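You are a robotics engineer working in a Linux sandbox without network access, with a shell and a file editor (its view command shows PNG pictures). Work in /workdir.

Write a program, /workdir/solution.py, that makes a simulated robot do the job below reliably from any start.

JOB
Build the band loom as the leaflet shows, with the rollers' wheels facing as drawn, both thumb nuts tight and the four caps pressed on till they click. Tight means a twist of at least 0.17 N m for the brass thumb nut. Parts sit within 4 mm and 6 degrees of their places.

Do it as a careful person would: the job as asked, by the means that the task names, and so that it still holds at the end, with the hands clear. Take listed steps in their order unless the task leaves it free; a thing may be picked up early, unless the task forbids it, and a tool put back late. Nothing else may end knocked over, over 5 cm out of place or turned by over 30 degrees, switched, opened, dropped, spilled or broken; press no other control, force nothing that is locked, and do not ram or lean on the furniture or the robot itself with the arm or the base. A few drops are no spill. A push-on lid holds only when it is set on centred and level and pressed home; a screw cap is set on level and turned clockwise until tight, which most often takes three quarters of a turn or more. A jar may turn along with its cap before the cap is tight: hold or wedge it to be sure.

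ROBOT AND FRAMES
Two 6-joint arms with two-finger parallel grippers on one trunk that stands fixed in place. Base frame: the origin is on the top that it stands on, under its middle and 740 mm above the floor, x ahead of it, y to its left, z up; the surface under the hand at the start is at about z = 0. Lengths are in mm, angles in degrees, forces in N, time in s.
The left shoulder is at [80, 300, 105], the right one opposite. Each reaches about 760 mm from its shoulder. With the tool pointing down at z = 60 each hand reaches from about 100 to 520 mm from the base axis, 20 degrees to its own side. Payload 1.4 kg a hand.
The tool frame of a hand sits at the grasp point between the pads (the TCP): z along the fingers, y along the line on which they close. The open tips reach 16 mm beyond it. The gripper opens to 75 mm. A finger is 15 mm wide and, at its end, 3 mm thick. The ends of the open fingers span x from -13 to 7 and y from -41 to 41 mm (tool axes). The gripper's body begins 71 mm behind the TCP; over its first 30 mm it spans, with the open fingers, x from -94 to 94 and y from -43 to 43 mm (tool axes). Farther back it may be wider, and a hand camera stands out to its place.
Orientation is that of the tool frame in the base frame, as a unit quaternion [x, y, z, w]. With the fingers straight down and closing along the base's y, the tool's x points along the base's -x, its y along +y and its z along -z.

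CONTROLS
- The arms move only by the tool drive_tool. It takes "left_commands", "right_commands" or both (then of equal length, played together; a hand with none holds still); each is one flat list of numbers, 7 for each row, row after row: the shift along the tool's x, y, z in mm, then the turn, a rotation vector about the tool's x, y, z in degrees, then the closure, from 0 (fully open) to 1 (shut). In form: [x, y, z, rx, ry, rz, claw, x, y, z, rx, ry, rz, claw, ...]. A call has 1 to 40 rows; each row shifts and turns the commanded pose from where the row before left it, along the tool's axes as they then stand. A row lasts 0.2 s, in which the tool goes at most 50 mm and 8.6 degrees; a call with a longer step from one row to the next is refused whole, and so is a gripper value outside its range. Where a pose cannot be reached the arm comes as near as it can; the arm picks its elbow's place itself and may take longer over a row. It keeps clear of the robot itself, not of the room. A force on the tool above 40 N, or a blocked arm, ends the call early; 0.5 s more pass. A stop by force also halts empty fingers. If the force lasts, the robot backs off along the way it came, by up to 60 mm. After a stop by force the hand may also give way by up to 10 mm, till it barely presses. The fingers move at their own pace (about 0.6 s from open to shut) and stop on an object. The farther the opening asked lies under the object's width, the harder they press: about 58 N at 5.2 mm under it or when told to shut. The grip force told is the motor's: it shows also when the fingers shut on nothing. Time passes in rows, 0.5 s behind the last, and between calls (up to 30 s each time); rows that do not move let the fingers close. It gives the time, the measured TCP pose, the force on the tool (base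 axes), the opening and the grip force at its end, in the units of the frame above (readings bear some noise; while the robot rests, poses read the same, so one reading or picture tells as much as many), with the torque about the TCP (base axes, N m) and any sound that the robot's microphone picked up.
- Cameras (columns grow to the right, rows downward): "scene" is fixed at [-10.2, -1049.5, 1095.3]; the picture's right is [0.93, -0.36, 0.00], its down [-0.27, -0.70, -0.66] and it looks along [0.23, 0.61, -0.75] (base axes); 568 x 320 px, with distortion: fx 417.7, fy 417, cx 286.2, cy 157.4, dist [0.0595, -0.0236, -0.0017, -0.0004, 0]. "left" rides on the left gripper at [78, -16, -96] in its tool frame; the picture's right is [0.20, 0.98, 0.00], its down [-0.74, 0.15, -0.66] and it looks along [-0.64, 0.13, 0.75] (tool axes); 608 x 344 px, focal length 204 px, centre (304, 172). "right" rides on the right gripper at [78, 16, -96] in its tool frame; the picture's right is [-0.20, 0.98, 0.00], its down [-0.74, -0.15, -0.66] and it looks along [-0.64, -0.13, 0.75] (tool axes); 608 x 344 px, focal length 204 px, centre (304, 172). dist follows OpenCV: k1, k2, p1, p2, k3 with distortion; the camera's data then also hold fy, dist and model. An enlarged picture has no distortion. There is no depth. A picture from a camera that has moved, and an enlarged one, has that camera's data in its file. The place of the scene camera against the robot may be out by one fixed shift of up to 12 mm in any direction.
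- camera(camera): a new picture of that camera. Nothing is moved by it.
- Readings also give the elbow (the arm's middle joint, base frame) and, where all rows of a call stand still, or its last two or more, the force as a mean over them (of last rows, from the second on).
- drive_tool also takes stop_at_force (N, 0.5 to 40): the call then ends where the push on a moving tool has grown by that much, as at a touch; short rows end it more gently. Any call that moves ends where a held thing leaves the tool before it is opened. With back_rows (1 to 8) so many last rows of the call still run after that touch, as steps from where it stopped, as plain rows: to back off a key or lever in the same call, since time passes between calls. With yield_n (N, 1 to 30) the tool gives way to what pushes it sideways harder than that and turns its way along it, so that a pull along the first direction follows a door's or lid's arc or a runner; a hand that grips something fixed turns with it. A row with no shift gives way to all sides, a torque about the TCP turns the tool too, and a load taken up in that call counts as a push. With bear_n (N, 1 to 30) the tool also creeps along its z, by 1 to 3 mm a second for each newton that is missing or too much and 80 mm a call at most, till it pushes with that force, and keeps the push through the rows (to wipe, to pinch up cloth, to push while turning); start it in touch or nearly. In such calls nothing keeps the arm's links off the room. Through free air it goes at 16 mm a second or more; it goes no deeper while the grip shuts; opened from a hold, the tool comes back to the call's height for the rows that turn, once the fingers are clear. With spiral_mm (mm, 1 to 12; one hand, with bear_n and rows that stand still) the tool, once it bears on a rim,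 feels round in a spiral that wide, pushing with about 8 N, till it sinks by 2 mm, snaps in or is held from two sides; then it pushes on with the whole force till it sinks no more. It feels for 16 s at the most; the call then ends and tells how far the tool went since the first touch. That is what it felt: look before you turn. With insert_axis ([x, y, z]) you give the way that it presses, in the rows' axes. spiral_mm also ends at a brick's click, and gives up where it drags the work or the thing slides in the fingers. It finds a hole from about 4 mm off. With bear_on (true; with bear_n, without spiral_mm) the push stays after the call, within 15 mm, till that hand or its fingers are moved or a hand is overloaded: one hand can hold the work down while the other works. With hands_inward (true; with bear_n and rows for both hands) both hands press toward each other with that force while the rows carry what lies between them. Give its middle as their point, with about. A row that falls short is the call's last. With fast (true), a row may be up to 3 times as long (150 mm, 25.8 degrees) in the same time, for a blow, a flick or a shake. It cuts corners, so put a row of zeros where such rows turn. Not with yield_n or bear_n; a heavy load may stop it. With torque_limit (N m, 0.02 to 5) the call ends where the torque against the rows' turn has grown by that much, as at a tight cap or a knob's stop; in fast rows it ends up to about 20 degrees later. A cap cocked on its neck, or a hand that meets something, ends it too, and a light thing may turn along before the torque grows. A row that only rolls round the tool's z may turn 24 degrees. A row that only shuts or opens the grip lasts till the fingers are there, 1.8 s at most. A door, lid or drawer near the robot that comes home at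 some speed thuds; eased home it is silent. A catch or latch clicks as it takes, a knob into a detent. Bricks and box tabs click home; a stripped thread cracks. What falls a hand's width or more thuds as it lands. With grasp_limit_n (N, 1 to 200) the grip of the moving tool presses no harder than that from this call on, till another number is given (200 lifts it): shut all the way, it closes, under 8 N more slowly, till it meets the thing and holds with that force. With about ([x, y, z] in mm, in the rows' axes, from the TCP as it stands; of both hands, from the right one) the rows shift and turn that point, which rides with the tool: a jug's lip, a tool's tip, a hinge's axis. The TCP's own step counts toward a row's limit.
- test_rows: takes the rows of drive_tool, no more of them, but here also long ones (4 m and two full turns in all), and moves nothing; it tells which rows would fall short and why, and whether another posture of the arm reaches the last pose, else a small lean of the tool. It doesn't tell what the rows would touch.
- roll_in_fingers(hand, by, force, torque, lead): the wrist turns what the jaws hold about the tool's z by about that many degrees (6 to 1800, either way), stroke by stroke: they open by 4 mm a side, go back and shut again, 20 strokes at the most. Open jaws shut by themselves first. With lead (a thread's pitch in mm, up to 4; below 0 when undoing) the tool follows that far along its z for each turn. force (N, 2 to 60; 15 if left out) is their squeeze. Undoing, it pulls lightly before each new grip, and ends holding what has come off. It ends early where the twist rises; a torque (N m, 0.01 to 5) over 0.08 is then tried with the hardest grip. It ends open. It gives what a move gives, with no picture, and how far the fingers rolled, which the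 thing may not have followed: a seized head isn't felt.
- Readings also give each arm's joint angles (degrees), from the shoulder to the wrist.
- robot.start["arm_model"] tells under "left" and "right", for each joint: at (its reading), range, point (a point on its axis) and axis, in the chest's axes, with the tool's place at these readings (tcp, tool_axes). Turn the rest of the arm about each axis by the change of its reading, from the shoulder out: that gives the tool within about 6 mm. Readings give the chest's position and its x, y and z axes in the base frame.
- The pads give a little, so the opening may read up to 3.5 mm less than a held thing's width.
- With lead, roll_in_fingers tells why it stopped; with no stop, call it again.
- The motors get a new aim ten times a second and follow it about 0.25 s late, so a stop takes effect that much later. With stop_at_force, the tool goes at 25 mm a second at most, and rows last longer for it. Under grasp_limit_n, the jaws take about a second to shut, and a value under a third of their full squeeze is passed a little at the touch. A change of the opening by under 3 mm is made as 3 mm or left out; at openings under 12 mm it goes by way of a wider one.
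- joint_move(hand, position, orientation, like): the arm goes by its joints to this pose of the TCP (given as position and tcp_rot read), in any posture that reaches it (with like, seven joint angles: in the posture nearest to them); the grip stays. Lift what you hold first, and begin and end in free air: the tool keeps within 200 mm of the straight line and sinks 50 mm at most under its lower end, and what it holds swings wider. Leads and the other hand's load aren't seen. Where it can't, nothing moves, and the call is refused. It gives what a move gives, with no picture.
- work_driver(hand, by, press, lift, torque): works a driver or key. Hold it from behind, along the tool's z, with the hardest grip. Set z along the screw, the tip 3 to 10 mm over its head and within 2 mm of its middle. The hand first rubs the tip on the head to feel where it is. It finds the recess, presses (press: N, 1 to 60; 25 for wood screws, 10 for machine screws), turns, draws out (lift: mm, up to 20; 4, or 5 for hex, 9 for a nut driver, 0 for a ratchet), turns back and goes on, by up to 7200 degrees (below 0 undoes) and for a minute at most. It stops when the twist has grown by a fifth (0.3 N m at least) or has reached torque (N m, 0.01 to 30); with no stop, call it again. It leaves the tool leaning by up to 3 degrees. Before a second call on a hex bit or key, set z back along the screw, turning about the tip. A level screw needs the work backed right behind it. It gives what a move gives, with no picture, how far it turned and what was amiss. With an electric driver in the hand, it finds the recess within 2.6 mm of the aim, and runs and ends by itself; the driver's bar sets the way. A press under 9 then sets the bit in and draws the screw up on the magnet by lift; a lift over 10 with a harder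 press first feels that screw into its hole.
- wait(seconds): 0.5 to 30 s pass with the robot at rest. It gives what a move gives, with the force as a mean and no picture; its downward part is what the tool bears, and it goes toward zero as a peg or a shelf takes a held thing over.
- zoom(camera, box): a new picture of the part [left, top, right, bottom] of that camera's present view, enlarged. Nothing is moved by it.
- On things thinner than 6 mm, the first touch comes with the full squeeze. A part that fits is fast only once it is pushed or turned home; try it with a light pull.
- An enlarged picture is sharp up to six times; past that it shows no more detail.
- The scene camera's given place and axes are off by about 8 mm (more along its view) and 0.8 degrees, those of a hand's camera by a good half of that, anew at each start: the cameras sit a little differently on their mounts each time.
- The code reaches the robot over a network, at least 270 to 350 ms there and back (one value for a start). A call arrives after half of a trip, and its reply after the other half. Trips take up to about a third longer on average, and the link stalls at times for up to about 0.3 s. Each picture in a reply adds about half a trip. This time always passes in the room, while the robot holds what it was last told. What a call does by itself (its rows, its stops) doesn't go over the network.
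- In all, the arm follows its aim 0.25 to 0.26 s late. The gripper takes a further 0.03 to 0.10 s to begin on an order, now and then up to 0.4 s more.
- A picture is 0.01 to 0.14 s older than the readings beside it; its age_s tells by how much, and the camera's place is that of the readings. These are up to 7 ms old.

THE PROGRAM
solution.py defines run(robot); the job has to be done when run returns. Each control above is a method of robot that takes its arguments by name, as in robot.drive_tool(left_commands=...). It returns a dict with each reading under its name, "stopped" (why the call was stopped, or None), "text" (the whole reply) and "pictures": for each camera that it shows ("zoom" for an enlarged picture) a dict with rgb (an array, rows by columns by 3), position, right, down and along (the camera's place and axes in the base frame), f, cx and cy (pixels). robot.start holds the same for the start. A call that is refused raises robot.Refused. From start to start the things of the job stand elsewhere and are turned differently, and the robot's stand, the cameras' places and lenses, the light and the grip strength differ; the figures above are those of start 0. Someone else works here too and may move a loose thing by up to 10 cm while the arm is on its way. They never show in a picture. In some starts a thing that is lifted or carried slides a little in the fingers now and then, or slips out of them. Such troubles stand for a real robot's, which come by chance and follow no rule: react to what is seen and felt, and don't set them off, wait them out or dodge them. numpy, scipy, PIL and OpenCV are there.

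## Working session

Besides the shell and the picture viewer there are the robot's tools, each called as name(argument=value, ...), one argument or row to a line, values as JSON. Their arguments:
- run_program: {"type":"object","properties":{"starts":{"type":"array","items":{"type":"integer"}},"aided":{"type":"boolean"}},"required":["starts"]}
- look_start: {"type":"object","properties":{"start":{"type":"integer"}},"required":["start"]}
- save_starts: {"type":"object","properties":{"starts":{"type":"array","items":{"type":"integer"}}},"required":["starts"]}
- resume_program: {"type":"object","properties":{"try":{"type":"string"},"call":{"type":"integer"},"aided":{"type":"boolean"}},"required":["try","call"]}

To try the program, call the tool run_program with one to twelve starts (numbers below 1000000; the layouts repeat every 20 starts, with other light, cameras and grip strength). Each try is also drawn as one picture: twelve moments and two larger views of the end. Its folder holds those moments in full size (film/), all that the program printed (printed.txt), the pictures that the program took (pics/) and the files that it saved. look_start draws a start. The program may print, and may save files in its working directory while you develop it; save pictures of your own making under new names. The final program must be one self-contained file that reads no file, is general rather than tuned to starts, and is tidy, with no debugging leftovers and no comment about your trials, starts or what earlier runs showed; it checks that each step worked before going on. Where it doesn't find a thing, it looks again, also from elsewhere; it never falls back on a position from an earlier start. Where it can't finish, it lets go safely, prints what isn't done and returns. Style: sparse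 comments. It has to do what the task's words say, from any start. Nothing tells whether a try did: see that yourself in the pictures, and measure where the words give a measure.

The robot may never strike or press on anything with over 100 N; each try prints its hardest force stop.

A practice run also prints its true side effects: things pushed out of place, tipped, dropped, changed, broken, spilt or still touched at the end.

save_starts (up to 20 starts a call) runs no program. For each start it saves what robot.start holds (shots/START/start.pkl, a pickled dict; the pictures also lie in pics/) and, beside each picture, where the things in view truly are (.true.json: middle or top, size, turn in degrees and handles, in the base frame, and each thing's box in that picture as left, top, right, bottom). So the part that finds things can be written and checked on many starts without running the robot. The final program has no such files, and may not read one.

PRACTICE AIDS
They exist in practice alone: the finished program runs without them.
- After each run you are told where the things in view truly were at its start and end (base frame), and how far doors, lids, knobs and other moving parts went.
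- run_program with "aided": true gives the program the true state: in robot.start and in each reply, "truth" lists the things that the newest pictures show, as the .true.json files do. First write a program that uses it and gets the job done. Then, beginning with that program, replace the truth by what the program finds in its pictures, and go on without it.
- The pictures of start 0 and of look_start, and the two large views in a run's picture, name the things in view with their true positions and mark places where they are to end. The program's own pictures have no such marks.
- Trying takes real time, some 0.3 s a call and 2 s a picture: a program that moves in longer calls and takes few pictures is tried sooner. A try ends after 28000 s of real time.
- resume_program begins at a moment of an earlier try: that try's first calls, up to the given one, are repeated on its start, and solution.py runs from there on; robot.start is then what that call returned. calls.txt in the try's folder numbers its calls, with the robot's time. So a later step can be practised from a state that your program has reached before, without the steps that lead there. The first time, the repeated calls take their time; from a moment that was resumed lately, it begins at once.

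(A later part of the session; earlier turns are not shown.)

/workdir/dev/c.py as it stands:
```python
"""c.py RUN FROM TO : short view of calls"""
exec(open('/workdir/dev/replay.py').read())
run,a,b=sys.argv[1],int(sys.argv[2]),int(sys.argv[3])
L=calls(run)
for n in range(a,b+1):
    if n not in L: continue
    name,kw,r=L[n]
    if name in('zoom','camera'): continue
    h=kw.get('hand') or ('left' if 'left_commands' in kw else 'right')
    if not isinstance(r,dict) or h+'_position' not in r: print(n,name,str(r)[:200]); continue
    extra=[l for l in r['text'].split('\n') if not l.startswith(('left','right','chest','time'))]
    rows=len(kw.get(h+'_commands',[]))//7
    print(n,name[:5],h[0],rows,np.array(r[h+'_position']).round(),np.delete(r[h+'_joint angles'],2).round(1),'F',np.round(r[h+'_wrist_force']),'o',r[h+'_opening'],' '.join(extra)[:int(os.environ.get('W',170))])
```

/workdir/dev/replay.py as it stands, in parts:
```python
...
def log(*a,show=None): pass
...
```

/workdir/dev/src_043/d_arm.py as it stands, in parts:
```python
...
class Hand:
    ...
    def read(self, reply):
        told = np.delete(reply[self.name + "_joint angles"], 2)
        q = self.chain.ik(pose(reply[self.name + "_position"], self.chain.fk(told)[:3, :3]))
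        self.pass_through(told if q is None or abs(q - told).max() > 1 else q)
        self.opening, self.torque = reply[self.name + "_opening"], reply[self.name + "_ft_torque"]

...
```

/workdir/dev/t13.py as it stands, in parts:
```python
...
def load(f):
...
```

```bash
cd /workdir && cat src/i_job.py
```

```text
class Step:
    """A step of the leaflet. The part begins to go in at entry above its place, is in below inside, and is aimed depth under it."""

    def __init__(self, kind, place, entry, inside=6, depth=8):
        self.kind, self.goal, self.entry, self.inside, self.depth = kind, pose(place), entry, inside, depth
        self.part, self.done, self.tried = None, False, []


def leaflet():
    return [Step(BAR, (-66, 0, 70.7), 21, 2.5),
            *[Step(NUT, (*at, 81.5), 9.8, 8.2, 1) for at in STUDS],
            *[Step(POST, (*at, 53.3), 16.7) for at in POST_SLOTS],
            Step(GREEN, (-135, 0, 65.3), 49, 4), Step(RED, (135, 0, 65.3), 49, 4),
            *[Step(CAP, (*at, 100.1), 8.7, 5.6, 2) for at in POST_SLOTS],
            Step(COMB, (*COMB_SLOT, 45.6), 17.4), Step(PACK, (*CARD_SLOT, 35.6), 17.4)]


class Builder(Handler):
    """Works through the leaflet and puts right what goes wrong on the way."""
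    TIGHT = 0.5  # N m as read; about 0.1 of that is the wrist's own friction

    def __init__(self, robot):
        super().__init__(robot)
        self.steps, self.step, self.latest = leaflet(), None, None

    def turn(self, hand, T, axis, first, last, **options):
        """Swings the tool clockwise about an upright axis; it is at T where the angle is zero."""
        angles = np.linspace(first, last, 1 + int(np.ceil(abs(last - first) / 7)))[1:]
        hand.follow([hand.angles(flat(*axis, -a) @ pose(-axis) @ T) for a in angles], turn=7.8, **options)

    def screw_stroke(self, hand, T, axis, span, seating):
        """One stroke on the held nut: (how far it turned, whether it is tight). The push keeps the base from turning along."""
        turned = 0
        if not seating:
            try:
                self.turn(hand, T, axis, 0, span, push=3, torque_limit=0.35)
                return span, False
            except Stopped:
                log("stop")
                return np.clip(wrap(yaw_of(T @ inv(hand.tool)) - span / 2) + span / 2, 0, span), False
        while turned < span:
            turned += 10
            self.turn(hand, T, axis, turned - 10, turned, push=13)
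            log("  twist", turned, hand.torque, (hand.cmd - hand.q)[5])
            if hand.torque[2] > self.TIGHT and (hand.cmd - hand.q)[5] * hand.side < -2.2:
                return turned, True
        return turned, False

    def start_nut(self, step, stroke, span):
        """Gives the nut that the hand has put on its stud its first turn, and leaves it there."""
        hand, part = stroke.hand, step.part
        part.goal = shifted(step.goal, stroke.height() * Z)
        self.screw_stroke(hand, shifted(stroke.T, stroke.height() * Z), (stroke.T @ hand.in_tool)[:3, 3], span, False)
        self.let_go(hand, hand.hold)

    def screw(self, step):
        """Turns the nut down its stud till it is tight."""
        part, heights, turned = step.part, [], np.inf
        grip, span, yaw = Planner(self, part, step).turning_grip(self.hands)
        log("turning", grip.hand.name, 180 - tilt_of(grip.pose), span, yaw)
        if span < 30:
            raise Trouble("the nut is out of reach")
        hand, T = grip.hand, flat(*self.place_of(part)[:3, 3], yaw) @ grip.pose
        self.park(self.hands[hand is self.left])
        self.travel(hand, hand.angles(backed(T, grip.stand_off)), 44)
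        self.sight_fitted(hand, part)
        hand.line(shifted(flat(*self.place_of(part)[:3, 3], yaw) @ grip.pose, 5 * Z))
        for _ in range(4500 // span):
            hand.sync()
            measured, seen = self.sight_fitted(hand, part)
            heights.append(measured[2, 3] - step.goal[2, 3])
            if norm((measured - step.goal)[:2, 3]) > 3 or len(heights) * span > 900 and heights[-1] > 5.6:
                part.pose, part.goal = seen, None
                raise Trouble("the nut has not taken the thread")
            part.goal, axis = shifted(step.goal, heights[-1] * Z), seen[:3, 3]
            T = flat(*axis, yaw) @ grip.pose
            hand.settle(T, 1.2, 1.0, 3)
            hand.set_opening(0)
            if not hand.holds(25):
                raise Trouble("the fingers missed the nut")
            turned, tight = self.screw_stroke(hand, T, axis, span, heights[-1] < (1.8 if turned < span else span / 360 + 0.2))
            if tight:
                return self.let_go(hand, grip)
            hand.relax()
            hand.set_opening(44)
            self.turn(hand, shifted(T, 5 * Z), axis, turned, 0)
        raise Trouble("the nut does not get tight")

    def planner(self, part, step, coming=()):
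        """The robot's test of a reach near its body counts the other arm where it stands, so the arms are parked first."""
        for hand in self.hands if part.pose[0, 3] < 230 else ():
            self.park(hand)
        return Planner(self, part, step, coming)

    def fetch(self, step):
        """Takes a part for this step in a grip that can build it in, if need be by way of the table."""
        for _ in range(4):
            loose = [p for p in self.parts if p.kind is step.kind and p.goal is None and not p.lost]
            loose.sort(key=lambda p: (p is not step.part, apply(inv(self.base), p.pose[:3, 3])[0]))
            for part in loose:
                planner = self.planner(part, step)
                grip, T, final = planner.choose(planner.grips(part.pose))
                if grip:
                    break
            else:
                for part in loose:
                    part.lost = True
                raise Trouble(f"no {step.kind.name} is within reach")
            step.part, goal = part, inv(self.base) @ T
            self.pick(part, grip)
            if final:
                return grip.hand, goal, planner
            self.set_down(grip.hand, T)
        raise Trouble(f"no good grip on the {step.kind.name}")

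    def make_room(self):
        """Moves those caps to a free spot that the posts and rollers would wall in."""
        for part in [p for p in self.parts if p.kind is CAP and not p.lost]:
            step = max((s for s in self.steps if s.kind is CAP), key=lambda s: gap(self.base @ s.goal, part.pose)[0])
            later = self.planner(part, step, [(s.kind.shape, self.base @ s.goal) for s in self.steps
                                              if s.kind in (POST, GREEN, RED, CAP) and s is not step])
            merit = max([grip.merit for grip in later.grips(part.pose) if not grip.askew], default=-np.inf)
            grips = Planner(self, part, step).grips(part.pose) if merit < -6 else []
            log("room", part.pose[:3, 3], merit, grips and grips[0].merit)
            if grips and grips[0].merit > merit + 3:
                grip, T, _ = later.choose(grips, False)
                if grip:
                    self.pick(part, grip)
                    self.set_down(grip.hand, T)

    def put_in(self, step):
        hand, goal, planner = self.fetch(step)
        step.tried.append((hand, self.base @ goal @ hand.hold.pose))
        part, stroke = step.part, self.insert(hand, goal, step)
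        if step.kind is NUT:
            tilt = 8 * round(np.degrees(np.arcsin(hand.hold.pose[2, 0])) / 8)
            return self.start_nut(step, stroke, planner.sweep(hand, tilt, planner.rise)[0])
        part.goal = goal
        self.let_go(hand, hand.hold)
        if not self.sits(hand, step, 0.8):
            part.lost = True
            raise Trouble(f"the {part.kind.name} does not seem to sit right")

    def sits(self, hand, step, least):
        """Whether the step's part is seen to sit as it should; if not, it counts as loose again."""
        part, goal = step.part, step.part.goal
        measured, seen = self.sight_fitted(hand, part, least)
        if step.kind is CAP:
            right = any(hand.clicked for hand in self.hands)
        elif step.kind is NUT:
            right = norm((measured - goal)[:2, 3]) < 3
        else:
            right = norm((measured - goal)[:2, 3]) < 3 and (measured - goal)[2, 3] < 3 and gap(measured, goal)[1] < 4.5
        if not right:
            part.pose, part.goal = seen, None
        return right

    def work(self, step):
        if step.kind is POST and not any(s.done for s in self.steps if s.kind is POST):
            self.make_room()
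        if not step.part or step.part.goal is None:
            self.put_in(step)
        if step.kind is NUT:
            self.screw(step)
        step.done = True

    def nearest_hands(self, part):
        """Gives one hand after the other, the nearer first, with the other one out of the way."""
        for hand in sorted(self.hands, key=lambda hand: -hand.side * (part.pose[1, 3] + 40)):
            self.park(self.hands[hand is self.left])
            yield hand

    def found_in_place(self, step):
        """Whether the step's lost part has ended up at its place, be it right or askew."""
        part, place, hand = step.part, self.base @ step.goal, next(self.nearest_hands(step.part))
        if norm((place - part.pose)[:2, 3]) > 40:
            return False
        self.go_see(hand, part.kind.top(place))
        part.goal, part.lost = step.goal, False
        with contextlib.suppress(Trouble):
            self.sits(hand, step, 0.72)
        return not part.lost

    def find(self, part):
        """Looks for a lost part, first round the place where it was last known."""
        centre = part.pose[:3, 3] * (1, 1, 0)
        for radius in (120, 240, 900):
            cells = np.r_[TABLE, centre + grid((-100, 100), (-100, 100), 25, 10)]
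            cells = cells[norm((cells - centre)[:, :2]) < radius]
            for hand in self.nearest_hands(part):
                views, cells = self.survey(hand, cells, 4)
                found = self.detect(part.kind, views, part.kind.rests) or self.comb_through(part.kind, views, centre, min(radius, 300))
                if found:
                    part.pose = self.inspect(hand, part.kind, found[0]) if len(part.kind.rests) > 1 else found[0]
                    part.lost = False
                    return self.fence()
        raise Trouble(f"the {part.kind.name} is lost")

    def free_hand(self, hand):
        """Draws a hand clear. It keeps hold only of a part that is still loose."""
        part = hand.load
        if part and part.kind is CAP and hand.clicked:
            part.goal = self.step.goal
        if part and part.goal is None and not hand.holds(hand.hold.width):
            part.pose, part.lost, hand.load = hand.tool @ hand.in_tool, True, None
        hand.relax()
        if hand.load and part.goal is None:
            hand.line(shifted(hand.tool, np.clip(135 - self.load_points(hand)[:, 2].min(), 10, 60) * Z))
        elif hand.tool[2, 3] < 150 and abs(hand.q - PARKED).max() > 3:
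            hand.load = None
            hand.set_opening(min(75, hand.opening + 16) if hand.claw == 1 else hand.opening)
            hand.line(backed(hand.tool, 30))

    def put_away(self, hand):
        """Sets the held part down on a free spot; by feel if it can't be seen how it sits in the fingers."""
        part = hand.load
        planner = Planner(self, part, self.step)
        with contextlib.suppress(Trouble):
            self.sight_load(hand.look(self.load_points(hand)))
            grip = Grip(hand, part.kind, inv(hand.in_tool), hand.hold.width)
            for T in itertools.chain(*planner.stations()):
                place = planner.direct([grip], T, False)[2]
                if place is not None:
                    return self.set_down(hand, place)
        self.free_hand(hand)
        if hand.load:
            spot = min(planner.free_spots(), key=lambda spot: norm(spot - hand.chain.foot))
            T = flat(*spot[:2], 18, yaw_of(hand.tool) - 180) @ pose(R=DOWN)
            self.travel(hand, hand.angles(shifted(T, 110 * Z)))
            with contextlib.suppress(Stopped):
                hand.line(T, stop_at_force=14)
            part.pose, part.lost = hand.tool @ hand.in_tool, True
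            self.let_go(hand, hand.hold)

    def recover(self, trouble):
        """Frees both hands and finds what has gone astray."""
        for hand in self.hands:
            self.free_hand(hand)
        if isinstance(trouble, BaseMoved):
            hand = self.left if self.left.load else self.right
            self.park(self.hands[hand is self.left])
            self.find_base(hand)
        for hand in self.hands:
            if hand.load:
                self.put_away(hand)
        for part in [p for p in self.parts if p.lost and (p.kind is self.step.kind or p is self.latest)]:
            if not (part is self.step.part and self.found_in_place(self.step)):
                self.find(part)

    def finish(self):
        """Lets go of everything and takes the hands away."""
        for hand in self.hands:
            with contextlib.suppress(Trouble, ValueError):
                self.free_hand(hand)
                if hand.load:
                    self.put_away(hand)
            for q in (PARKED, PARKED, STOWED):
                with contextlib.suppress(Trouble):
                    self.park(hand, q)

    def build(self):
        for step in [step for step in self.steps if not step.done]:
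            self.step, trouble = step, None
            for _ in range(14):
                try:
                    if trouble:
                        print(f"Trying the {step.kind.name} again: {trouble}")
                        self.recover(trouble)
                    self.work(step)
                    log("DONE", step.kind.name)
                    log("checkpoint", self, self.steps)
                    break
                except (Trouble, ValueError) as error:
                    log("TROUBLE", error)
                    log("checkpoint", self, self.steps)
                    trouble = error
            else:
                raise trouble


def run(robot):
    builder = Builder(robot)
    try:
        builder.start_up()
        log("checkpoint", builder, builder.steps)
        builder.build()
    except Exception as trouble:
        print("Stopped:", trouble)
    builder.finish()
    missing = [step.kind.name for step in builder.steps if not step.done]
    print("Not done: " + ", ".join(missing) if missing else "The loom is built.")
```

```bash
cd /workdir && cat src/h_hand.py
```

```text
class Stroke:
    """Moves a tool up and down over the pose T, and learns by how much the joints lag on the way down."""

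    def __init__(self, hand, T):
        self.hand, self.T, self.asked = hand, T, 0.0
        down = self.angles(0) - self.angles(20)
        self.moving = abs(down) > 0.6
        self.lead = np.sign(down) * hand.FRICTION * self.moving

    def angles(self, height):
        q = self.hand.arm.angles(shifted(self.T, height * Z), self.hand.way)
        if self.hand.chain.margin(q) < -2:
            raise Trouble("out of reach")
        return q

    def offset(self):
        return ((self.hand.tool - self.T) @ self.hand.in_tool)[:3, 3]

    def height(self):
        return self.offset()[2]

    def miss(self):
        """How far the part's foot is off sideways, at its worst corner."""
        corners = self.hand.load.kind.shape.corners()
        here, there = (apply(T @ self.hand.in_tool, corners) for T in (self.hand.tool, self.T))
        return norm((here - there)[there[:, 2] < there[:, 2].min() + 6, :2]).max()

    def go(self, *heights):
        commands = [self.hand.cmd]
        for height in heights:
            commands += self.hand.rows([commands[-1], self.angles(height) + self.lead], 4.5, 3)
            commands.append(commands[-1])
        self.asked = heights[-1]
        self.hand.send(commands[1:])

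    def steer(self, T, gain, yaw=0.0):
        """Takes a new aim, with the part turned by this yaw."""
        self.lead += gain * (self.angles(self.asked) - self.hand.q)
        T = T @ self.hand.in_tool
        self.T = pose(T[:3, 3], rot(Z, yaw) @ T[:3, :3]) @ inv(self.hand.in_tool)
        self.lead = np.where(self.moving, self.lead, self.hand.lead_to(self.angles(self.asked)))
        log("steer", self.height(), "miss", self.miss())

    def sink(self, depth):
        """Goes down, with a light push, for as long as the part follows."""
        while True:
            before = self.height()
            self.go(max(before - 11, -depth))
            log("  sink", before, self.height(), self.miss())
            if self.asked == -depth or before - self.height() < 2.5:
                return

    def press(self, force):
        q = self.angles(0)
        q = q + force * self.hand.bearing(q)
        self.hand.send(self.hand.rows([self.hand.cmd, q], 4.5, 3) + [q])

    def click(self, most):
        """Presses harder and harder, and eases off again, till a click is heard."""
        for force in (*range(11, most, 3), 8):
            if not self.hand.clicked:
                self.press(force)
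                log("  press", force, self.hand.clicked)
        return self.hand.clicked


class Search:
    """How likely it is that a hole lies at each place round the aim, which is least sure along the line of sight."""
    PLACES = grid((-6, 6), (-6, 6), 0.4)

    def __init__(self, sight):
        along, doubt = sight * (1, 1, 0) / norm(sight[:2]), np.clip(0.8 * norm(sight[:2]) / abs(sight[2]), 1.3, 2.2)
        self.chance = np.exp(-0.5 * ((self.PLACES @ along / doubt) ** 2 + (self.PLACES @ np.cross(Z, along) / 0.7) ** 2))

    def near(self, place):
        return np.exp(-norm(self.PLACES - place) ** 2)

    def likeliest(self):
        return max([np.zeros(3), *self.PLACES], key=lambda place: self.near(place) @ self.chance)

    def failed(self, wanted, landed):
        passed = np.max([self.near(place) for place in np.linspace(wanted, landed, 5)], axis=0)
        self.chance *= (1 - 0.7 * self.near(landed)) * (1 - 0.3 * passed)
        skid = landed - wanted
        if norm(skid) > 4.5:  # had it landed short of the hole, it would have skidded in
            self.chance[(self.PLACES - wanted) @ skid / norm(skid) > -1] *= 0.3


class Handler(Workshop):
    """Picks parts up, carries them and feels them into their places."""

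    def on_floor(self, kind, T, eye):
        """One picture tells little of how far off a leaning part is, so it is drawn toward the eye till it is over the floor."""
        sunk, ray = self.floor(T[:3, 3]) - 1 - apply(T, kind.shape.corners())[:, 2].min(), eye - T[:3, 3]
        return shifted(T, np.clip(sunk, 0, 4) * ray / ray[2]) if abs(T[2, :3]).max() < 0.97 else T

    def sight_part(self, hand, part, shift, turn):
        """Corrects the pose of a part that lies before the hand, unless it is hidden; marks it as lost if it isn't there."""
        kind, T, covers = part.kind, part.pose, self.things(part)
        if Obstacles(covers).cover(hand.tool @ hand.mount, kind.top(T)) > 0.7:
            return False
        view = hand.look(apply(T, kind.shape.corners() + shift * np.sign(kind.shape.corners())))
        for wide in (False, True):
            if wide:
                middle, yaws = apply(T, kind.mark) * (1, 1, 0), np.arange(-24, 25, 8)
                T = match(view, kind, pose(T[2, 3] * Z, T[:3, :3]), middle, 24, covers, yaws)[1]
                if T is None:
                    break
            fit = fit_lying(view, kind, T, shift, turn, covers)
            colour, _ = colour_match(view, kind, fit.pose, covers)
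            log("part", kind.name, round(fit.score, 2), fit.count, round(colour, 2), untwist(inv(part.pose) @ view.camera @ fit.pose), show=(view, fit))
            if fit.score > 0.68 and colour > 0.4 or fit.score > 0.92 and fit.count > 40:
                part.pose = self.on_floor(kind, view.camera @ fit.pose, view.camera[:3, 3])
                return True
        part.lost = True
        raise Trouble(f"the {kind.name} is not where it was")

    def sight_load(self, view, level=np.inf):
        """Measures how the held part sits in the fingers, where it may have slid.

        level says how far over a rim the part is; once inside, too little of it shows to measure it afresh."""
        hand, hidden = view.hand, view.hidden(self.things())
        if not hand.holds(hand.hold.width):
            raise Trouble(f"the {hand.load.kind.name} is not held as it should be")

        def fit_from(T, slack):
            spread = adjoint(inv(T)) @ np.diag([2.5 * slack, 0.5, 2.5 * slack, 0.7, 3 * slack, 0.7])
            return Fit(view.pictures, hand.load.kind.shape, inv(hand.mount) @ T, spread, hidden)

        fit, wide = fit_from(hand.in_tool, 0.6 if level > -4 else 0.15), fit_from(hand.in_tool, 2.5)
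        if fit.count < 12 and level < 15:
            return
        margin = 0.03 + 3 / max(fit.count, 15)
        fit = wide if wide.score > fit.score + margin else fit
        if level > 15 and hand.slide():
            slid = max(wide, *(fit_from(hand.slid(drop), 0.8) for drop in (4, 8, 12)), key=lambda fit: fit.quality)
            fit = slid if slid.quality > fit.quality + 0.012 and slid.count > max(25, 0.7 * fit.count) else fit
        guesses = [hand.slid(drop, turn) for drop in np.arange(0, 1.4 * hand.slide(), 9) for turn in (0, -15, 15)]
        for T in (inv(hand.hold.pose), *guesses):
            if fit.score < 0.9:
                slid = fit_from(T, 2)
                fit = slid if slid.score > max(fit.score + margin, 0.8) and slid.count > 15 else fit
        log("load", round(fit.score, 2), fit.count, untwist(hand.mount @ fit.pose @ inv(hand.in_tool)), show=(view, fit))
        if fit.score > (0.55 if hand.load.kind in (GREEN, RED) else 0.65):
            hand.in_tool = hand.mount @ fit.pose
        elif not (hand.load.kind is COMB and level > 50 and fit.score > 0.4):  # the white comb may barely show against the table
            raise Trouble(f"the {hand.load.kind.name} is not seen in the fingers")

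    def load_points(self, hand):
        return apply(hand.tool @ hand.in_tool, hand.load.kind.shape.corners())

    def pick(self, part, grip):
        hand, planned = grip.hand, part.pose
        part.tried.append(grip)
        self.latest = part
        self.park(self.hands[hand is self.left])
        self.travel(hand, hand.angles(backed(planned @ grip.approach, grip.stand_off)), 75)
        seen = self.sight_part(hand, part, 5, 4)
        if gap(planned, part.pose)[0] > 12 or gap(planned, part.pose)[1] > 12:
            raise Trouble(f"the {part.kind.name} lies otherwise than planned")
        hand.sync()
        hand.line(backed(part.pose @ grip.approach, grip.stand_off - 15))
        seen |= self.sight_part(hand, part, *(2, 2) if seen else (5, 4))
        T = part.pose @ grip.approach
        hand.line(backed(T, grip.stand_off - 18), opening=grip.opening)
        hand.line(backed(T, 1.5))
        there = hand.settle(T, 0.8, 0.6) or hand.settle(T, 3.5, 3)
        log("settled", gap(hand.tool, T))
        part.lost = not seen
        if not there:
            raise Trouble(f"the fingers can't get round the {part.kind.name}")
        hand.set_opening(0)
        centred = inv(grip.pose)
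        part.pose = T @ centred
        log("shut", hand.opening, untwist(inv(T) @ hand.tool))
        if not hand.holds(grip.width):
            self.let_go(hand, grip)
            raise Trouble(f"the fingers missed the {part.kind.name}")
        hand.load, hand.hold, part.lost = part, grip, False
        self.left.clicked = self.right.clicked = False
        hand.in_tool = shifted(centred, (inv(hand.tool) @ part.pose - centred)[:3, 3] * (1, 0, 1))
        hand.line(shifted(hand.tool, (40 + hand.slide()) * Z))
        self.sight_load(hand.look(self.load_points(hand)))

    def hover(self, hand, T, height):
        """Carries the held part to above T, so high that it hits nothing should it slide down in the fingers."""
        self.travel(hand, hand.angles(shifted(T @ inv(hand.in_tool), (height + max(25, 12 + hand.slide())) * Z)))
        hand.sync()

    def let_go(self, hand, grip):
        hand.relax()
        hand.load = None
        hand.set_opening(grip.opening)
        hand.line(backed(hand.tool, grip.stand_off))

    def set_down(self, hand, T):
        """Stands the held part on the table."""
        part = hand.load
        self.hover(hand, T, 5)
        self.sight_load(hand.look(self.load_points(hand)))
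        stroke = Stroke(hand, T @ inv(hand.in_tool))
        stroke.go(20, 8)
        stroke.steer(stroke.T, 0.8)
        stroke.go(-5)
        log("down", stroke.height())
        stands = hand.tool @ hand.in_tool
        part.pose = flat(*stands[:2, 3], T[2, 3], yaw_of(stands @ inv(T))) @ pose(R=T[:3, :3])
        self.let_go(hand, hand.hold)
        part.tried = []
        self.sight_part(hand, part, 3, 3)

    def aim(self, hand, goal, level=np.inf):
        """Looks at the base and the held part together; gives the tool's pose that puts the part at the goal."""
        around = apply(self.base, goal[:3, 3] * (1, 1, 0) + block((-45, 45), (-45, 45), (DECK,)))
        view = hand.look(np.r_[self.load_points(hand), around])
        self.sight_load(view, level)
        base = self.sight_base(view)
        log("off", untwist(inv(base @ goal) @ hand.tool @ hand.in_tool))
        return base @ goal @ inv(hand.in_tool)

    def insert(self, hand, goal, step):
        """Feels the held part in. Where it lands on a rim, it is lifted and aimed at the next likeliest place."""
        self.hover(hand, self.base @ goal, step.entry)
        stroke, level, presses = Stroke(hand, self.aim(hand, goal)), step.entry, 0
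        search = Search(step.kind.foot(stroke.T @ hand.in_tool).mean(0) - (stroke.T @ hand.mount)[:3, 3])
        drift, landed = np.zeros(3), np.zeros(3)
        for k in range(24):
            jammed = level < step.entry - 11
            wanted = 0.6 * landed + self.random.normal(size=3) * (0.4, 0.4, 0) if jammed else search.likeliest()
            stroke.T = shifted(stroke.T, wanted + drift)
            stroke.go(*level + np.array((18, 6) if level > step.entry - 3 else (8, 4)))
            T = shifted(self.aim(hand, goal, stroke.height() - step.entry), wanted + drift)
            stroke.steer(T, 0.8 if k < 2 else 0.5, self.random.normal() * (0.6 if jammed else np.clip(0.06 * (k - 3), 0, 0.4)))
            if stroke.miss() > 1.5 + norm(drift) and k % 4 < 3:
                continue
            stroke.sink(step.depth)
            if 3 < stroke.height() - step.entry < hand.slide():  # it has landed early, so it hangs lower than was seen
                hand.in_tool = hand.slid(stroke.height() - step.entry)
            stroke.T = self.aim(hand, goal, min(stroke.height() - step.entry, 0))
            level, landed = min(stroke.height(), step.entry), stroke.offset() * (1, 1, 0)
            log("sunk", level, wanted, landed, drift)
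            if level < -4 and step.kind not in (NUT, CAP):
                hand.in_tool = inv(hand.hold.pose)
                raise Trouble(f"the {step.kind.name} has not met the bottom")
            if level < step.inside:
                presses += 1
                if step.kind is not CAP or stroke.click(min(21 + 3 * presses, 36)):
                    return stroke
            search.failed(wanted, landed)
            drift = np.clip(0.8 * drift - 0.4 * (landed - wanted), -1, 1)
        raise Trouble(f"the {hand.load.kind.name} does not go in")

    def sight_fitted(self, hand, part, least=0.6):
        """Measures a built-in part against the base: (its pose on the base, its pose as seen)."""
        kind = part.kind
        view = hand.look(apply(self.place_of(part), kind.shape.corners() * 1.3))
        base, hidden = self.sight_base(view), view.hidden(self.things(part))

        def fit_from(T, *spread):
            return Fit(view.pictures, kind.shape, inv(view.camera) @ base @ T, resting_spread(T, *spread), hidden)

        fit = fit_from(part.goal, 1.2, 0.01 if kind is NUT else 1, 3, 1.2)
        if fit.score < 0.9:
            cocked = [shifted(part.goal, 7 * Z) @ pose(R=rot(axis, a)) for axis, a in ((X, 0), *itertools.product((X, Y), (-18, 18)))]
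            other = max((fit_from(T, 3, 2, 5, 6) for T in cocked), key=lambda fit: fit.score)
            fit = other if other.score > fit.score + 0.1 and other.count > 0.7 * fit.count else fit
        seen = view.camera @ fit.pose
        log("fitted", kind.name, fit.score, fit.count, untwist(inv(base) @ seen), show=(view, fit))
        if fit.score < least - 0.08 * (kind in (GREEN, RED)):
            part.pose, part.goal, part.lost = self.place_of(part), None, True
            raise Trouble(f"the {kind.name} is not in its place")
        return inv(base) @ seen, seen
```

```bash
cd /workdir && cat dev/replay.py && cat dev/rt.py && ls runs/043_start136 | head -50 && cat tools/dev.sh && cat solution.py
```

```text
exec(open('/workdir/dev/rt.py').read())
sys.path.insert(0,'/workdir/tools'); from sheet import sheet
def log(*a,show=None): pass
built.log=log
def overlay(pic,shape,T,hidden=None,scale=1,im=None,col=(0,0,255)):
    if im is None: im=cv2.resize(np.ascontiguousarray(pic.rgb[:,:,::-1]).astype(np.uint8),None,fx=scale,fy=scale,interpolation=cv2.INTER_CUBIC)
    e=shape.seen_from(inv(T)[:3,3]); P=apply(T,e[:,0]); ok=P[:,2]>10
    if hidden: ok&=~hidden(P)
    for u,v in (pic.project(P[ok])+0.5)*scale-0.5:
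        if abs(u)<1e4 and abs(v)<1e4: cv2.circle(im,(int(round(u*16)),int(round(v*16))),14,col,-1,cv2.LINE_AA,4)
    return im
def state(path): return patch(pickle.load(open('/workdir/runs/'+path+'.pkl','rb'))[1])
_L={}
def calls(run):
    if run not in _L: _L[run]={n:(name,kw,r) for n,name,kw,r in devlog.load('/workdir/runs/'+run)}
    return _L[run]
def view_at(run,w,n):
    """view whose wide picture is call n"""
    L=calls(run); h=w.hands[L[n][1]['camera']=='right']; k=n
    while h.name+'_opening' not in L[k][2]: k-=1
    h.read(L[k][2]); h.way=np.zeros(6)
    data=[L[n-1][2]['pictures']['zoom']] if L[n-1][0]=='zoom' else []
    data.append(list(L[n][2]['pictures'].values())[0])
    return View(h,[Picture(d) for d in data])
# runtime helpers for dev solutions
import sys,os,glob,pickle,time,types,copyreg; sys.path.insert(0,'/workdir/dev')
import devlog, numpy as np, cv2
np.set_printoptions(precision=2,suppress=True,linewidth=170)
def srcdir():
    import json,re
    m=re.search(r'_start(\d+)',os.getcwd()); alt=json.load(open('/workdir/dev/alt.json')) if os.path.exists('/workdir/dev/alt.json') else {}
    return os.environ.get('SRC') or alt.get(m[1] if m else '','/workdir/src')
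def source(names=None):
    return '\n\n'.join(open(f).read() for f in sorted(glob.glob(srcdir()+'/*.py')) if names is None or os.path.basename(f)[0] in names)
_log=[None,0,None]
def log(*a,show=None):
    if _log[0] is None: _log[0]=open('log.txt','w')
    n=_log[2].n if _log[2] else 0
    if a[0]=='checkpoint' and len(a)>2: return checkpoint(a[1],'c%d'%n,steps=a[2])
    if a[0]=='TROUBLE': print(n,end=' ')
    print(n,*[round(float(v),2) if isinstance(v,(float,np.floating)) else v for v in a],file=_log[0],flush=True)
    if show:
        view,fit=show; os.makedirs('fits',exist_ok=True); name='fits/%04d.jpg'%n
        if _log[1] is None or _log[1]==0 or _log[1][0] is not view: _log[1]=(view,[np.ascontiguousarray(p.rgb[:,:,::-1]).astype('u1') for p in view.pictures],0)
        for p,im in zip(view.pictures,_log[1][1]):
            e=fit.shape.seen_from(inv(fit.pose)[:3,3]); P=apply(fit.pose,e[:,0]); ok=P[:,2]>10
            if fit.hidden and len(P): ok&=~fit.hidden(P)
            for u,v in p.project(P[ok]):
                if abs(u)<1e4 and abs(v)<1e4: cv2.circle(im,(int(round(u*16)),int(round(v*16))),13,(255,0,0) if len(fit.shape.solids)>=len(BASE.solids) and np.ptp(fit.shape.corners()[:,0])>300 else (0,0,255),-1,cv2.LINE_AA,4)
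        cv2.imwrite(name,np.hstack([cv2.resize(i,(608,344)) for i in _log[1][1]]),[1,92])
built=types.ModuleType('built'); sys.modules['built']=built; built.log=log
exec(compile(source(),'built','exec'),built.__dict__)
globals().update({k:v for k,v in built.__dict__.items() if not k.startswith('__')})
def _kind(name): return {k.name:k for k in STOCK}[name]
_kind.__module__='built'; _kind.__qualname__='_kind'; built._kind=_kind
copyreg.pickle(Kind,lambda k:(_kind,(k.name,)))
def wrap_robot(robot,first=0):
    _log[2]=devlog.Logged(robot,first); return _log[2]
def checkpoint(job,name,**extra):
    r=job.left.robot; views=job.views; job.views=[]
    for h in job.hands: h.robot=None
    pickle.dump((r.n,job,extra),open(name+'.pkl','wb'))
    for h in job.hands: h.robot=r
    job.views=views
def restore(robot,path):
    n,job,extra=pickle.load(open('/workdir/runs/'+path+'.pkl','rb')); r=wrap_robot(robot,n)
    for h in job.hands: h.robot=r
    patch(job); job.steps=extra['steps']; [setattr(s,'tried',getattr(s,'tried',[])) for s in job.steps]
    return r,job,extra
def off(hand,T): return untwist(inv(T@hand.in_tool)@hand.tool@hand.in_tool)
def spiral(hand,n=15,mm=3):
    try: hand.send([hand.cmd]*3,bear_n=n,spiral_mm=mm,insert_axis=(hand.tool[:3,:3].T@-Z).round(4).tolist())
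    except Stopped as e: log('stopped',e)
    log('  text',[l for l in hand.text.split('\n') if not l.startswith(('left','right_','right j','chest'))])
    hand.synced=False
def wiggle(hand,T,depth,radius,rows=16,per=8,yaw=0):
    cmds=[hand.arm.angles(shifted(T,np.r_[radius*min(1,(k+1)/4,(rows-1-k)/4)*circle(1,per)[k%per],-depth])@pose(R=rot(T[2,:3],yaw*np.sin(k*1.3)*(k<rows-2)))) for k in range(rows)]
    hand.send(hand.rows([hand.cmd,cmds[0]],12)+cmds[1:])

def go(robot): built.run(wrap_robot(robot))
def go_on(robot,path,trouble=False):
    robot,w,e=restore(robot,path)
    try:
        if trouble: w.step=[s for s in e['steps'] if not s.done][0]; w.recover(Trouble(''))
        w.build()
    except Trouble as t: print('Stopped',t)
    w.finish()

def patch(w):
    if not hasattr(w,'room'): w.room=np.zeros((0,3))
    if not hasattr(w,'latest'): w.latest=None
    for p in w.parts:
        if not hasattr(p,'tried'): p.tried=[]
    return w
c1040.pkl
c1097.pkl
c1146.pkl
c1194.pkl
c1234.pkl
c1279.pkl
c1318.pkl
c1431.pkl
c1478.pkl
c1529.pkl
c1537.pkl
c1580.pkl
c170.pkl
c211.pkl
c376.pkl
c429.pkl
c478.pkl
c547.pkl
c613.pkl
c840.pkl
c983.pkl
calls.txt
film
film.png
fits
log.pkl
log.txt
pics
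printed.txt
solution.py
#!/bin/bash
# dev.sh            -> whole job with logging;  dev.sh RUN/cN [True] -> go on from a checkpoint
if [ -z "$1" ]; then body="go(robot)"; else body="go_on(robot,'$1',trouble=${2:-False})"; fi
printf "exec(open('/workdir/dev/rt.py').read())\ndef run(robot): $body\n" > /workdir/solution.py
exec(open('/workdir/dev/rt.py').read())
def run(robot): go(robot)
```

```bash
cd /workdir && grep -n -E "detect|comb |part (nut|bar)|Trying|TROUBLE" runs/043_start136/printed.txt | head -60
```

```text
1:376 Trying the nut again: no nut is within reach
2:429 Trying the nut again: the nut is lost
3:478 Trying the nut again: the nut is not where it was
4:547 Trying the nut again: the nut is lost
5:613 Trying the nut again: the nut is not where it was
6:1529 Trying the comb again: the comb is not in its place
```

```bash
cd /workdir && grep -n -E "detect|comb |part (nut|bar)|TROUBLE|inspect" runs/043_start136/log.txt | head -50; cat > dev/t70.py <<'EOF'
exec(open('/workdir/dev/replay.py').read())
import glob
for d in sorted(glob.glob('/workdir/runs/04[23]_start*')):
    cs=sorted(glob.glob(d+'/c*.pkl'),key=lambda s:int(s.split('/c')[-1][:-4]) if s.split('/c')[-1][:-4].isdigit() else 1e9)
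    w=pickle.load(open(cs[0],'rb'))[1]
    L=[l.split() for l in open(d+'/log.txt') if ' part ' in l]
    col={}
    for l in L:
        k=l[2] if l[2] not in('green','red','card') else l[2]
        i=5 if l[2] not in('green','red','card') else 6
        col.setdefault(k,[]).append(float(l[i]))
    print(d[-12:], w.right.white, w.left.white, (w.right.white/w.right.white[1]), (w.left.white/w.left.white[1]), {k:round(float(np.median(v)),2) for k,v in col.items()})
EOF
python3 dev/t70.py
```

```text
17:90 detect bar [(0.63, array([ 420., -440.,   14.])), (0.34, array([ 408., -417.,   14.])), (0.34, array([258., 137.,  14.])), (0.32, array([714.,  55.,   8.]))]
18:90 detect nut [(0.69, array([ 199., -571.,    6.]))]
19:90 detect green roller [(0.75, array([ 286., -385.,   28.]))]
20:90 detect red roller [(0.7, array([ 285., -457.,   29.])), (0.5, array([ 323., -455.,   30.])), (0.42, array([ 251., -458.,   30.])), (0.37, array([ 230., -459.,   29.])), (0.31, array([ 370., -440.,   28.]))]
21:90 detect cap [(0.84, array([ 380., -103.,   10.])), (0.81, array([455., -31.,  10.])), (0.78, array([ 455., -231.,   10.])), (0.65, array([ 164., -231.,    7.])), (0.44, array([523.,  43.,  10.])), (0.43, array([515., 206.,  10.]))]
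22:130 detect nut []
23:170 detect nut []
25:174 part bar 0.99 82 0.04 [-5.93  1.68 -1.5   0.64  0.02 -0.88]
26:178 part bar 0.99 126 0.05 [-0.67  1.01  0.29  0.45  0.2  -0.08]
54:217 part nut 1.0 71 0.05 [-0.39 -0.13 -0.86 -0.28  0.08 -0.02]
55:221 part nut 1.0 72 0.04 [ 0.41 -0.08 -0.12 -0.27  0.03 -0.  ]
124:376 TROUBLE no nut is within reach
125:386 detect nut [(0.43, array([395.,  45.,   5.]))]
126:386 comb nut [(0.0, array([ 225., -386.,   14.]), 0), (0.0, array([ 219., -397.,   13.]), 3), (0.0, array([ 225., -386.,   14.]), 180)]
127:388 detect nut []
128:388 comb nut []
129:400 detect nut []
130:400 comb nut [(0.19, array([ 427., -561.,    8.]), 6), (0.19, array([ 437., -566.,   -2.]), 3), (0.19, array([ 438., -567.,    2.]), 177), (0.18, array([ 432., -564.,    7.]), 175)]
131:402 detect nut []
132:402 comb nut []
133:414 detect nut []
134:414 comb nut [(0.11, array([ 431., -564.,    6.]), 6), (0.1, array([ 432., -567.,    1.]), 5), (0.08, array([ 432., -565.,    9.]), 175), (0.07, array([ 434., -570.,    1.]), 176)]
135:429 detect nut []
136:429 comb nut [(0.14, array([ 323., -278.,   29.]), 176), (0.12, array([ 610., -321.,    7.]), 175), (0.1, array([ 605., -324.,    8.]), 7), (0.09, array([ 612., -313.,    6.]), 7)]
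137:429 TROUBLE the nut is lost
138:442 detect nut []
139:442 comb nut []
140:444 detect nut []
141:444 comb nut []
142:456 detect nut []
143:456 comb nut [(0.17, array([ 431., -564.,    9.]), 179), (0.15, array([ 430., -560.,    7.]), 3), (0.08, array([ 433., -566.,    1.]), 6), (0.07, array([ 431., -561.,    8.]), 4)]
144:458 detect nut []
145:458 comb nut []
146:470 detect nut [(0.59, array([305., -96.,  32.])), (0.31, array([347.,   3.,   8.]))]
147:474 inspect [0.0, 0.0]
149:478 part nut 0.43 51 0.0 [ 1.59 -1.65  3.23 -0.63 28.36  0.01]
150:478 TROUBLE the nut is not where it was
151:495 detect nut [(0.37, array([377., -66.,   8.]))]
152:495 comb nut [(0.02, array([333., -13.,  31.]), 178), (0.0, array([349.,  -8.,   6.]), 0), (0.0, array([333., -36.,  30.]), 0), (0.0, array([337., -20.,  30.]), 0)]
153:497 detect nut []
154:497 comb nut []
155:509 detect nut []
156:509 comb nut [(0.0, array([233., -68.,  31.]), 0), (0.0, array([233., -68.,  30.]), 180)]
157:517 detect nut []
158:517 comb nut [(0.03, array([321.,  17.,  27.]), 175), (0.01, array([318., -14.,  25.]), 8)]
159:532 detect nut [(0.36, array([397., -88.,   7.]))]
160:532 comb nut [(0.0, array([393., -84.,   6.]), 0), (0.0, array([285., -80.,  30.]), 0), (0.0, array([403., -89.,   1.]), 8), (0.0, array([397., -84.,   6.]), 180)]
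161:547 detect nut []
162:547 comb nut [(0.1, array([ 276., -158.,   30.]), 176), (0.08, array([ 535., -294.,    6.]), 5), (0.07, array([ 329., -253.,   30.]), 3), (0.07, array([ 331., -250.,   32.]), 178)]
163:547 TROUBLE the nut is lost
042_start102 [178.58 166.25 153.27] [203.86 185.72 170.41] [1.07 1.   0.92] [1.1  1.   0.92] {'bar': 0.72, 'nut': 0.99, 'post': 0.99, 'green': 0.99, 'red': 1.0, 'cap': 0.97, 'comb': 0.94, 'card': 0.92}
042_start103 [214.87 206.15 185.96] [191.89 182.88 165.23] [1.04 1.   0.9 ] [1.05 1.   0.9 ] {'bar': 0.94, 'nut': 0.9, 'post': 0.99, 'green': 1.0, 'red': 1.0, 'cap': 0.71, 'comb': 0.9, 'card': 0.95}
042_start104 [196.18 179.55 161.39] [203.75 190.   168.92] [1.09 1.   0.9 ] [1.07 1.   0.89] {'bar': 0.93, 'nut': 0.96, 'post': 0.99, 'green': 1.0, 'red': 1.0, 'cap': 0.91, 'comb': 0.98, 'card': 0.93}
042_start105 [222.86 203.77 182.02] [195.19 183.35 162.51] [1.09 1.   0.89] [1.06 1.   0.89] {'bar': 0.8, 'nut': 0.94, 'post': 0.99, 'green': 0.8, 'red': 1.0, 'cap': 0.85, 'comb': 0.96, 'card': 0.91}
042_start106 [185.46 167.68 151.68] [195.99 187.15 171.58] [1.11 1.   0.9 ] [1.05 1.   0.92] {'bar': 0.92, 'nut': 0.96, 'cap': 0.91, 'post': 0.99, 'green': 1.0, 'red': 1.0, 'comb': 0.97, 'card': 0.93}
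042_start108 [195.63 185.25 173.01] [185.02 174.32 159.77] [1.06 1.   0.93] [1.06 1.   0.92] {'bar': 0.92, 'nut': 0.99, 'post': 1.0, 'green': 1.0, 'red': 1.0, 'cap': 0.79, 'comb': 0.93, 'card': 0.92}
042_start109 [193.4  173.85 151.07] [191.38 176.7  155.5 ] [1.11 1.   0.87] [1.08 1.   0.88] {'bar': 0.95, 'nut': 0.97, 'post': 0.99, 'green': 1.0, 'red': 1.0, 'cap': 0.87, 'comb': 0.95, 'card': 0.9}
042_start111 [209.83 208.52 197.12] [189.96 182.4  164.44] [1.01 1.   0.95] [1.04 1.   0.9 ] {'bar': 0.84, 'nut': 0.87, 'post': 0.99, 'green': 1.0, 'red': 1.0, 'cap': 0.95, 'comb': 0.95, 'card': 0.91}
042_start112 [174.75 176.7  169.57] [176.55 166.25 151.88] [0.99 1.   0.96] [1.06 1.   0.91] {'bar': 0.9, 'nut': 0.97, 'post': 0.99, 'green': 1.0, 'red': 1.0, 'cap': 0.89, 'comb': 0.97, 'card': 0.89}
042_start113 [177.81 171.47 158.02] [166.75 161.5  160.02] [1.04 1.   0.92] [1.03 1.   0.99] {'bar': 0.9, 'nut': 0.99, 'post': 1.0, 'green': 1.0, 'red': 1.0, 'cap': 0.94, 'comb': 0.96, 'card': 0.9}
042_start116 [199.24 178.12 148.95] [208.17 191.9  169.97] [1.12 1.   0.84] [1.08 1.   0.89] {'bar': 0.92, 'nut': 0.98, 'post': 0.99, 'green': 1.0, 'red': 1.0, 'cap': 0.77, 'comb': 0.98, 'card': 0.91}
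042_start117 [180.66 176.22 163.79] [159.61 152.47 138.31] [1.03 1.   0.93] [1.05 1.   0.91] {'bar': 0.9, 'nut': 0.99, 'post': 0.99, 'green': 1.0, 'red': 1.0, 'cap': 0.91, 'comb': 0.99, 'card': 0.92}
043_start120 [187.29 168.62 152.25] [188.22 165.3  144.08] [1.11 1.   0.9 ] [1.14 1.   0.87] {'bar': 0.95, 'nut': 0.84, 'post': 0.99, 'green': 1.0, 'red': 1.0, 'cap': 0.94, 'comb': 0.97, 'card': 0.93}
043_start121 [185.32 168.15 154.04] [200.54 183.35 166.99] [1.1  1.   0.92] [1.09 1.   0.91] {'bar': 0.97, 'nut': 0.97, 'post': 0.99, 'green': 1.0, 'red': 1.0, 'cap': 0.85, 'comb': 0.98, 'card': 0.93}
043_start124 [233.98 212.32 194.21] [192.51 183.35 170.42] [1.1  1.   0.91] [1.05 1.   0.93] {'bar': 0.94, 'nut': 0.96, 'post': 0.99, 'green': 1.0, 'red': 1.0, 'cap': 0.89, 'comb': 0.95, 'card': 0.94}
043_start126 [188.71 175.75 153.89] [205.71 192.85 170.37] [1.07 1.   0.88] [1.07 1.   0.88] {'bar': 0.95, 'nut': 0.98, 'cap': 0.9, 'post': 0.99, 'green': 1.0, 'red': 1.0, 'comb': 0.94, 'card': 0.91}
043_start127 [188.44 178.12 162.1 ] [199.44 190.   171.81] [1.06 1.   0.91] [1.05 1.   0.9 ] {'bar': 0.93, 'nut': 0.98, 'post': 1.0, 'green': 1.0, 'red': 1.0, 'cap': 0.93, 'comb': 0.99, 'card': 0.93}
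043_start130 [180.21 176.7  175.55] [189.64 188.1  186.  ] [1.02 1.   0.99] [1.01 1.   0.99] {'bar': 0.92, 'nut': 0.97, 'post': 0.99, 'green': 1.0, 'red': 1.0, 'cap': 0.91, 'comb': 0.9, 'card': 0.93}
043_start131 [205.63 180.5  153.59] [184.48 166.25 145.1 ] [1.14 1.   0.85] [1.11 1.   0.87] {'bar': 0.93, 'nut': 0.86, 'post': 0.98, 'green': 1.0, 'red': 1.0, 'cap': 0.86, 'comb': 0.99, 'card': 0.93}
043_start134 [205.53 189.52 166.93] [207.63 194.75 172.65] [1.08 1.   0.88] [1.07 1.   0.89] {'bar': 0.94, 'nut': 0.96, 'post': 0.99, 'green': 1.0, 'red': 1.0, 'cap': 0.91, 'comb': 0.95, 'card': 0.92}
043_start135 [185.32 169.57 156.18] [149.16 135.85 119.15] [1.09 1.   0.92] [1.1  1.   0.88] {'bar': 0.88, 'nut': 0.91, 'cap': 0.84, 'post': 1.0, 'green': 1.0, 'red': 1.0, 'comb': 0.93, 'card': 0.93}
043_start136 [210.84 242.25 222.31] [215.73 209.   189.28] [0.87 1.   0.92] [1.03 1.   0.91] {'bar': 0.04, 'nut': 0.0, 'post': 0.55, 'green': 0.99, 'red': 0.97, 'cap': 0.02, 'comb': 0.0, 'card': 0.9}
043_start138 [172.33 164.35 157.92] [182.2  179.55 169.61] [1.05 1.   0.96] [1.01 1.   0.94] {'bar': 0.94, 'nut': 0.94, 'post': 1.0, 'green': 1.0, 'red': 1.0, 'cap': 0.94, 'comb': 1.0, 'card': 0.91}
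043_start139 [224.32 217.55 202.89] [238.83 230.85 214.04] [1.03 1.   0.93] [1.03 1.   0.93] {'bar': 0.9, 'nut': 0.98, 'cap': 0.83, 'post': 0.99, 'green': 1.0, 'red': 1.0, 'comb': 0.79, 'card': 0.93}
```

```bash
cd /workdir && cat tools/pics.py; ls runs/043_start136/pics | head -40; python3 dev/c.py 043_start136 10 45 | cut -c1-150 | head -50
```

```text
"""pics.py RUN COLS n... : the program's pictures with these numbers"""
import sys,glob,cv2,numpy as np,os
r,c=sys.argv[1],int(sys.argv[2]); ims=[]
for n in sys.argv[3:]:
    p=[p for p in glob.glob('/workdir/runs/%s/pics/*.png'%r) if int(os.path.basename(p).split('_')[0])==int(n)][0]
    im=cv2.resize(cv2.imread(p),(608,344)); cv2.putText(im,os.path.basename(p),(5,15),0,0.5,(0,0,255),1); ims.append(im)
ims+=[0*ims[0]]*(-len(ims)%c)
cv2.imwrite('/workdir/view/s.png',np.vstack([np.hstack(ims[i:i+c]) for i in range(0,len(ims),c)]))
000_left.json
000_left.png
000_right.json
000_right.png
000_scene.json
000_scene.png
004_zoom.json
004_zoom.png
005_left.json
005_left.png
009_zoom.json
009_zoom.png
010_right.json
010_right.png
014_right.json
014_right.png
018_right.json
018_right.png
022_right.json
022_right.png
026_right.json
026_right.png
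029_right.json
029_right.png
033_right.json
033_right.png
037_right.json
037_right.png
041_right.json
041_right.png
044_right.json
044_right.png
049_right.json
049_right.png
053_right.json
053_right.png
056_right.json
056_right.png
060_right.json
060_right.png
10 drive r 13 [252. -91. 218.] [37.  -7.3 92.  75.4 83.7 49.9] F [-1. -2. -2.] o 75.0 
12 joint r 0 [250. -90. 219.] [37.3 -7.2 91.8 75.5 83.7 50.1] F [-2. -3. -2.] o 75.0 
13 drive r 6 [301.  48. 201.] [48.6 30.4 49.1 84.4 83.9 46.8] F [-0. -0. -1.] o 75.0 
15 joint r 0 [301.  47. 201.] [48.5 30.5 49.1 84.4 83.9 46.5] F [1. 1. 0.] o 75.0 
16 drive r 25 [ 272. -126.  202.] [ 54.8 -18.2 107.9  69.6 100.1 -91.3] F [2. 2. 2.] o 75.0 
18 joint r 0 [ 272. -126.  202.] [ 54.7 -18.3 108.1  69.6 100.1 -91.4] F [1. 1. 3.] o 75.0 
19 drive r 22 [ 329. -199.  172.] [16.   9.1 83.5 82.4 81.3 -3.3] F [-8. -1. -4.] o 75.0 
21 joint r 0 [ 330. -199.  173.] [16.   9.2 83.4 82.4 81.3 -3.2] F [-4.  0. -2.] o 75.0 
22 drive r 6 [ 184. -185.  186.] [ 39.7 -21.9 107.   84.7  96.2  38. ] F [ 4. -1.  3.] o 75.0 
24 joint r 0 [ 183. -185.  186.] [ 39.9 -22.1 107.1  84.8  96.2  38.3] F [ 3. -0.  2.] o 75.0 
25 drive r 4 [ 300. -153.  174.] [ 20.1  -8.4 103.5  64.6  78.2  30.2] F [-2.  1. -1.] o 75.0 
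27 joint r 0 [ 300. -153.  174.] [ 20.   -8.4 103.4  64.6  78.   30.2] F [-4. -1. -3.] o 75.0 
28 drive r 5 [320. -23. 246.] [30.4 17.  65.  81.3 62.4 51.2] F [-5. -3. -5.] o 75.0 
30 joint r 0 [319. -22. 246.] [30.6 17.1 65.  81.3 62.4 51.4] F [-0.  0.  1.] o 75.0 
31 drive r 31 [ 320. -356.  172.] [  21.4  -11.   121.4   72.8  134.5 -104. ] F [-1.  0.  1.] o 75.0 
33 joint r 0 [ 320. -356.  172.] [  21.3  -11.   121.4   72.7  134.5 -104.2] F [-1.  2.  2.] o 75.0 
34 drive r 6 [ 257. -186.  170.] [ 67.3  -4.3 116.3  83.3 131.3 -58.2] F [ 1. -5. -2.] o 75.0 
36 joint r 0 [ 257. -185.  170.] [ 67.5  -4.1 116.1  83.4 131.3 -57.9] F [ 0. -3. -2.] o 75.0 
37 drive r 40 [ 370. -569.  243.] [-53.6  23.3  54.7  80.1  67.   37.9] F [ 0.  1. -0.] o 75.0 
39 joint r 0 [ 370. -569.  242.] [-53.6  23.5  54.7  80.1  67.   37.9] F [-2.  4. -3.] o 75.0 
40 drive r 18 [ 376. -124.  203.] [15.   3.6 89.7 69.9 73.9 92.9] F [-3. -0. -0.] o 75.0 
42 joint r 0 [ 376. -123.  202.] [15.1  3.8 89.7 69.9 73.9 92.9] F [-1. -0.  1.] o 75.0 
43 drive r 7 [ 310. -315.  222.] [-21.2 -24.3 108.4  66.7  75.6  57.1] F [3. 0. 3.] o 75.0 
45 joint r 0 [ 309. -316.  221.] [-21.7 -24.5 108.7  66.7  75.5  56.8] F [ 3. -0.  2.] o 75.0 
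```

```bash
cd /workdir && python3 tools/pics.py 043_start136 3 14 18 22 26 29 33 37 41 53
```

```text
(no output)
```

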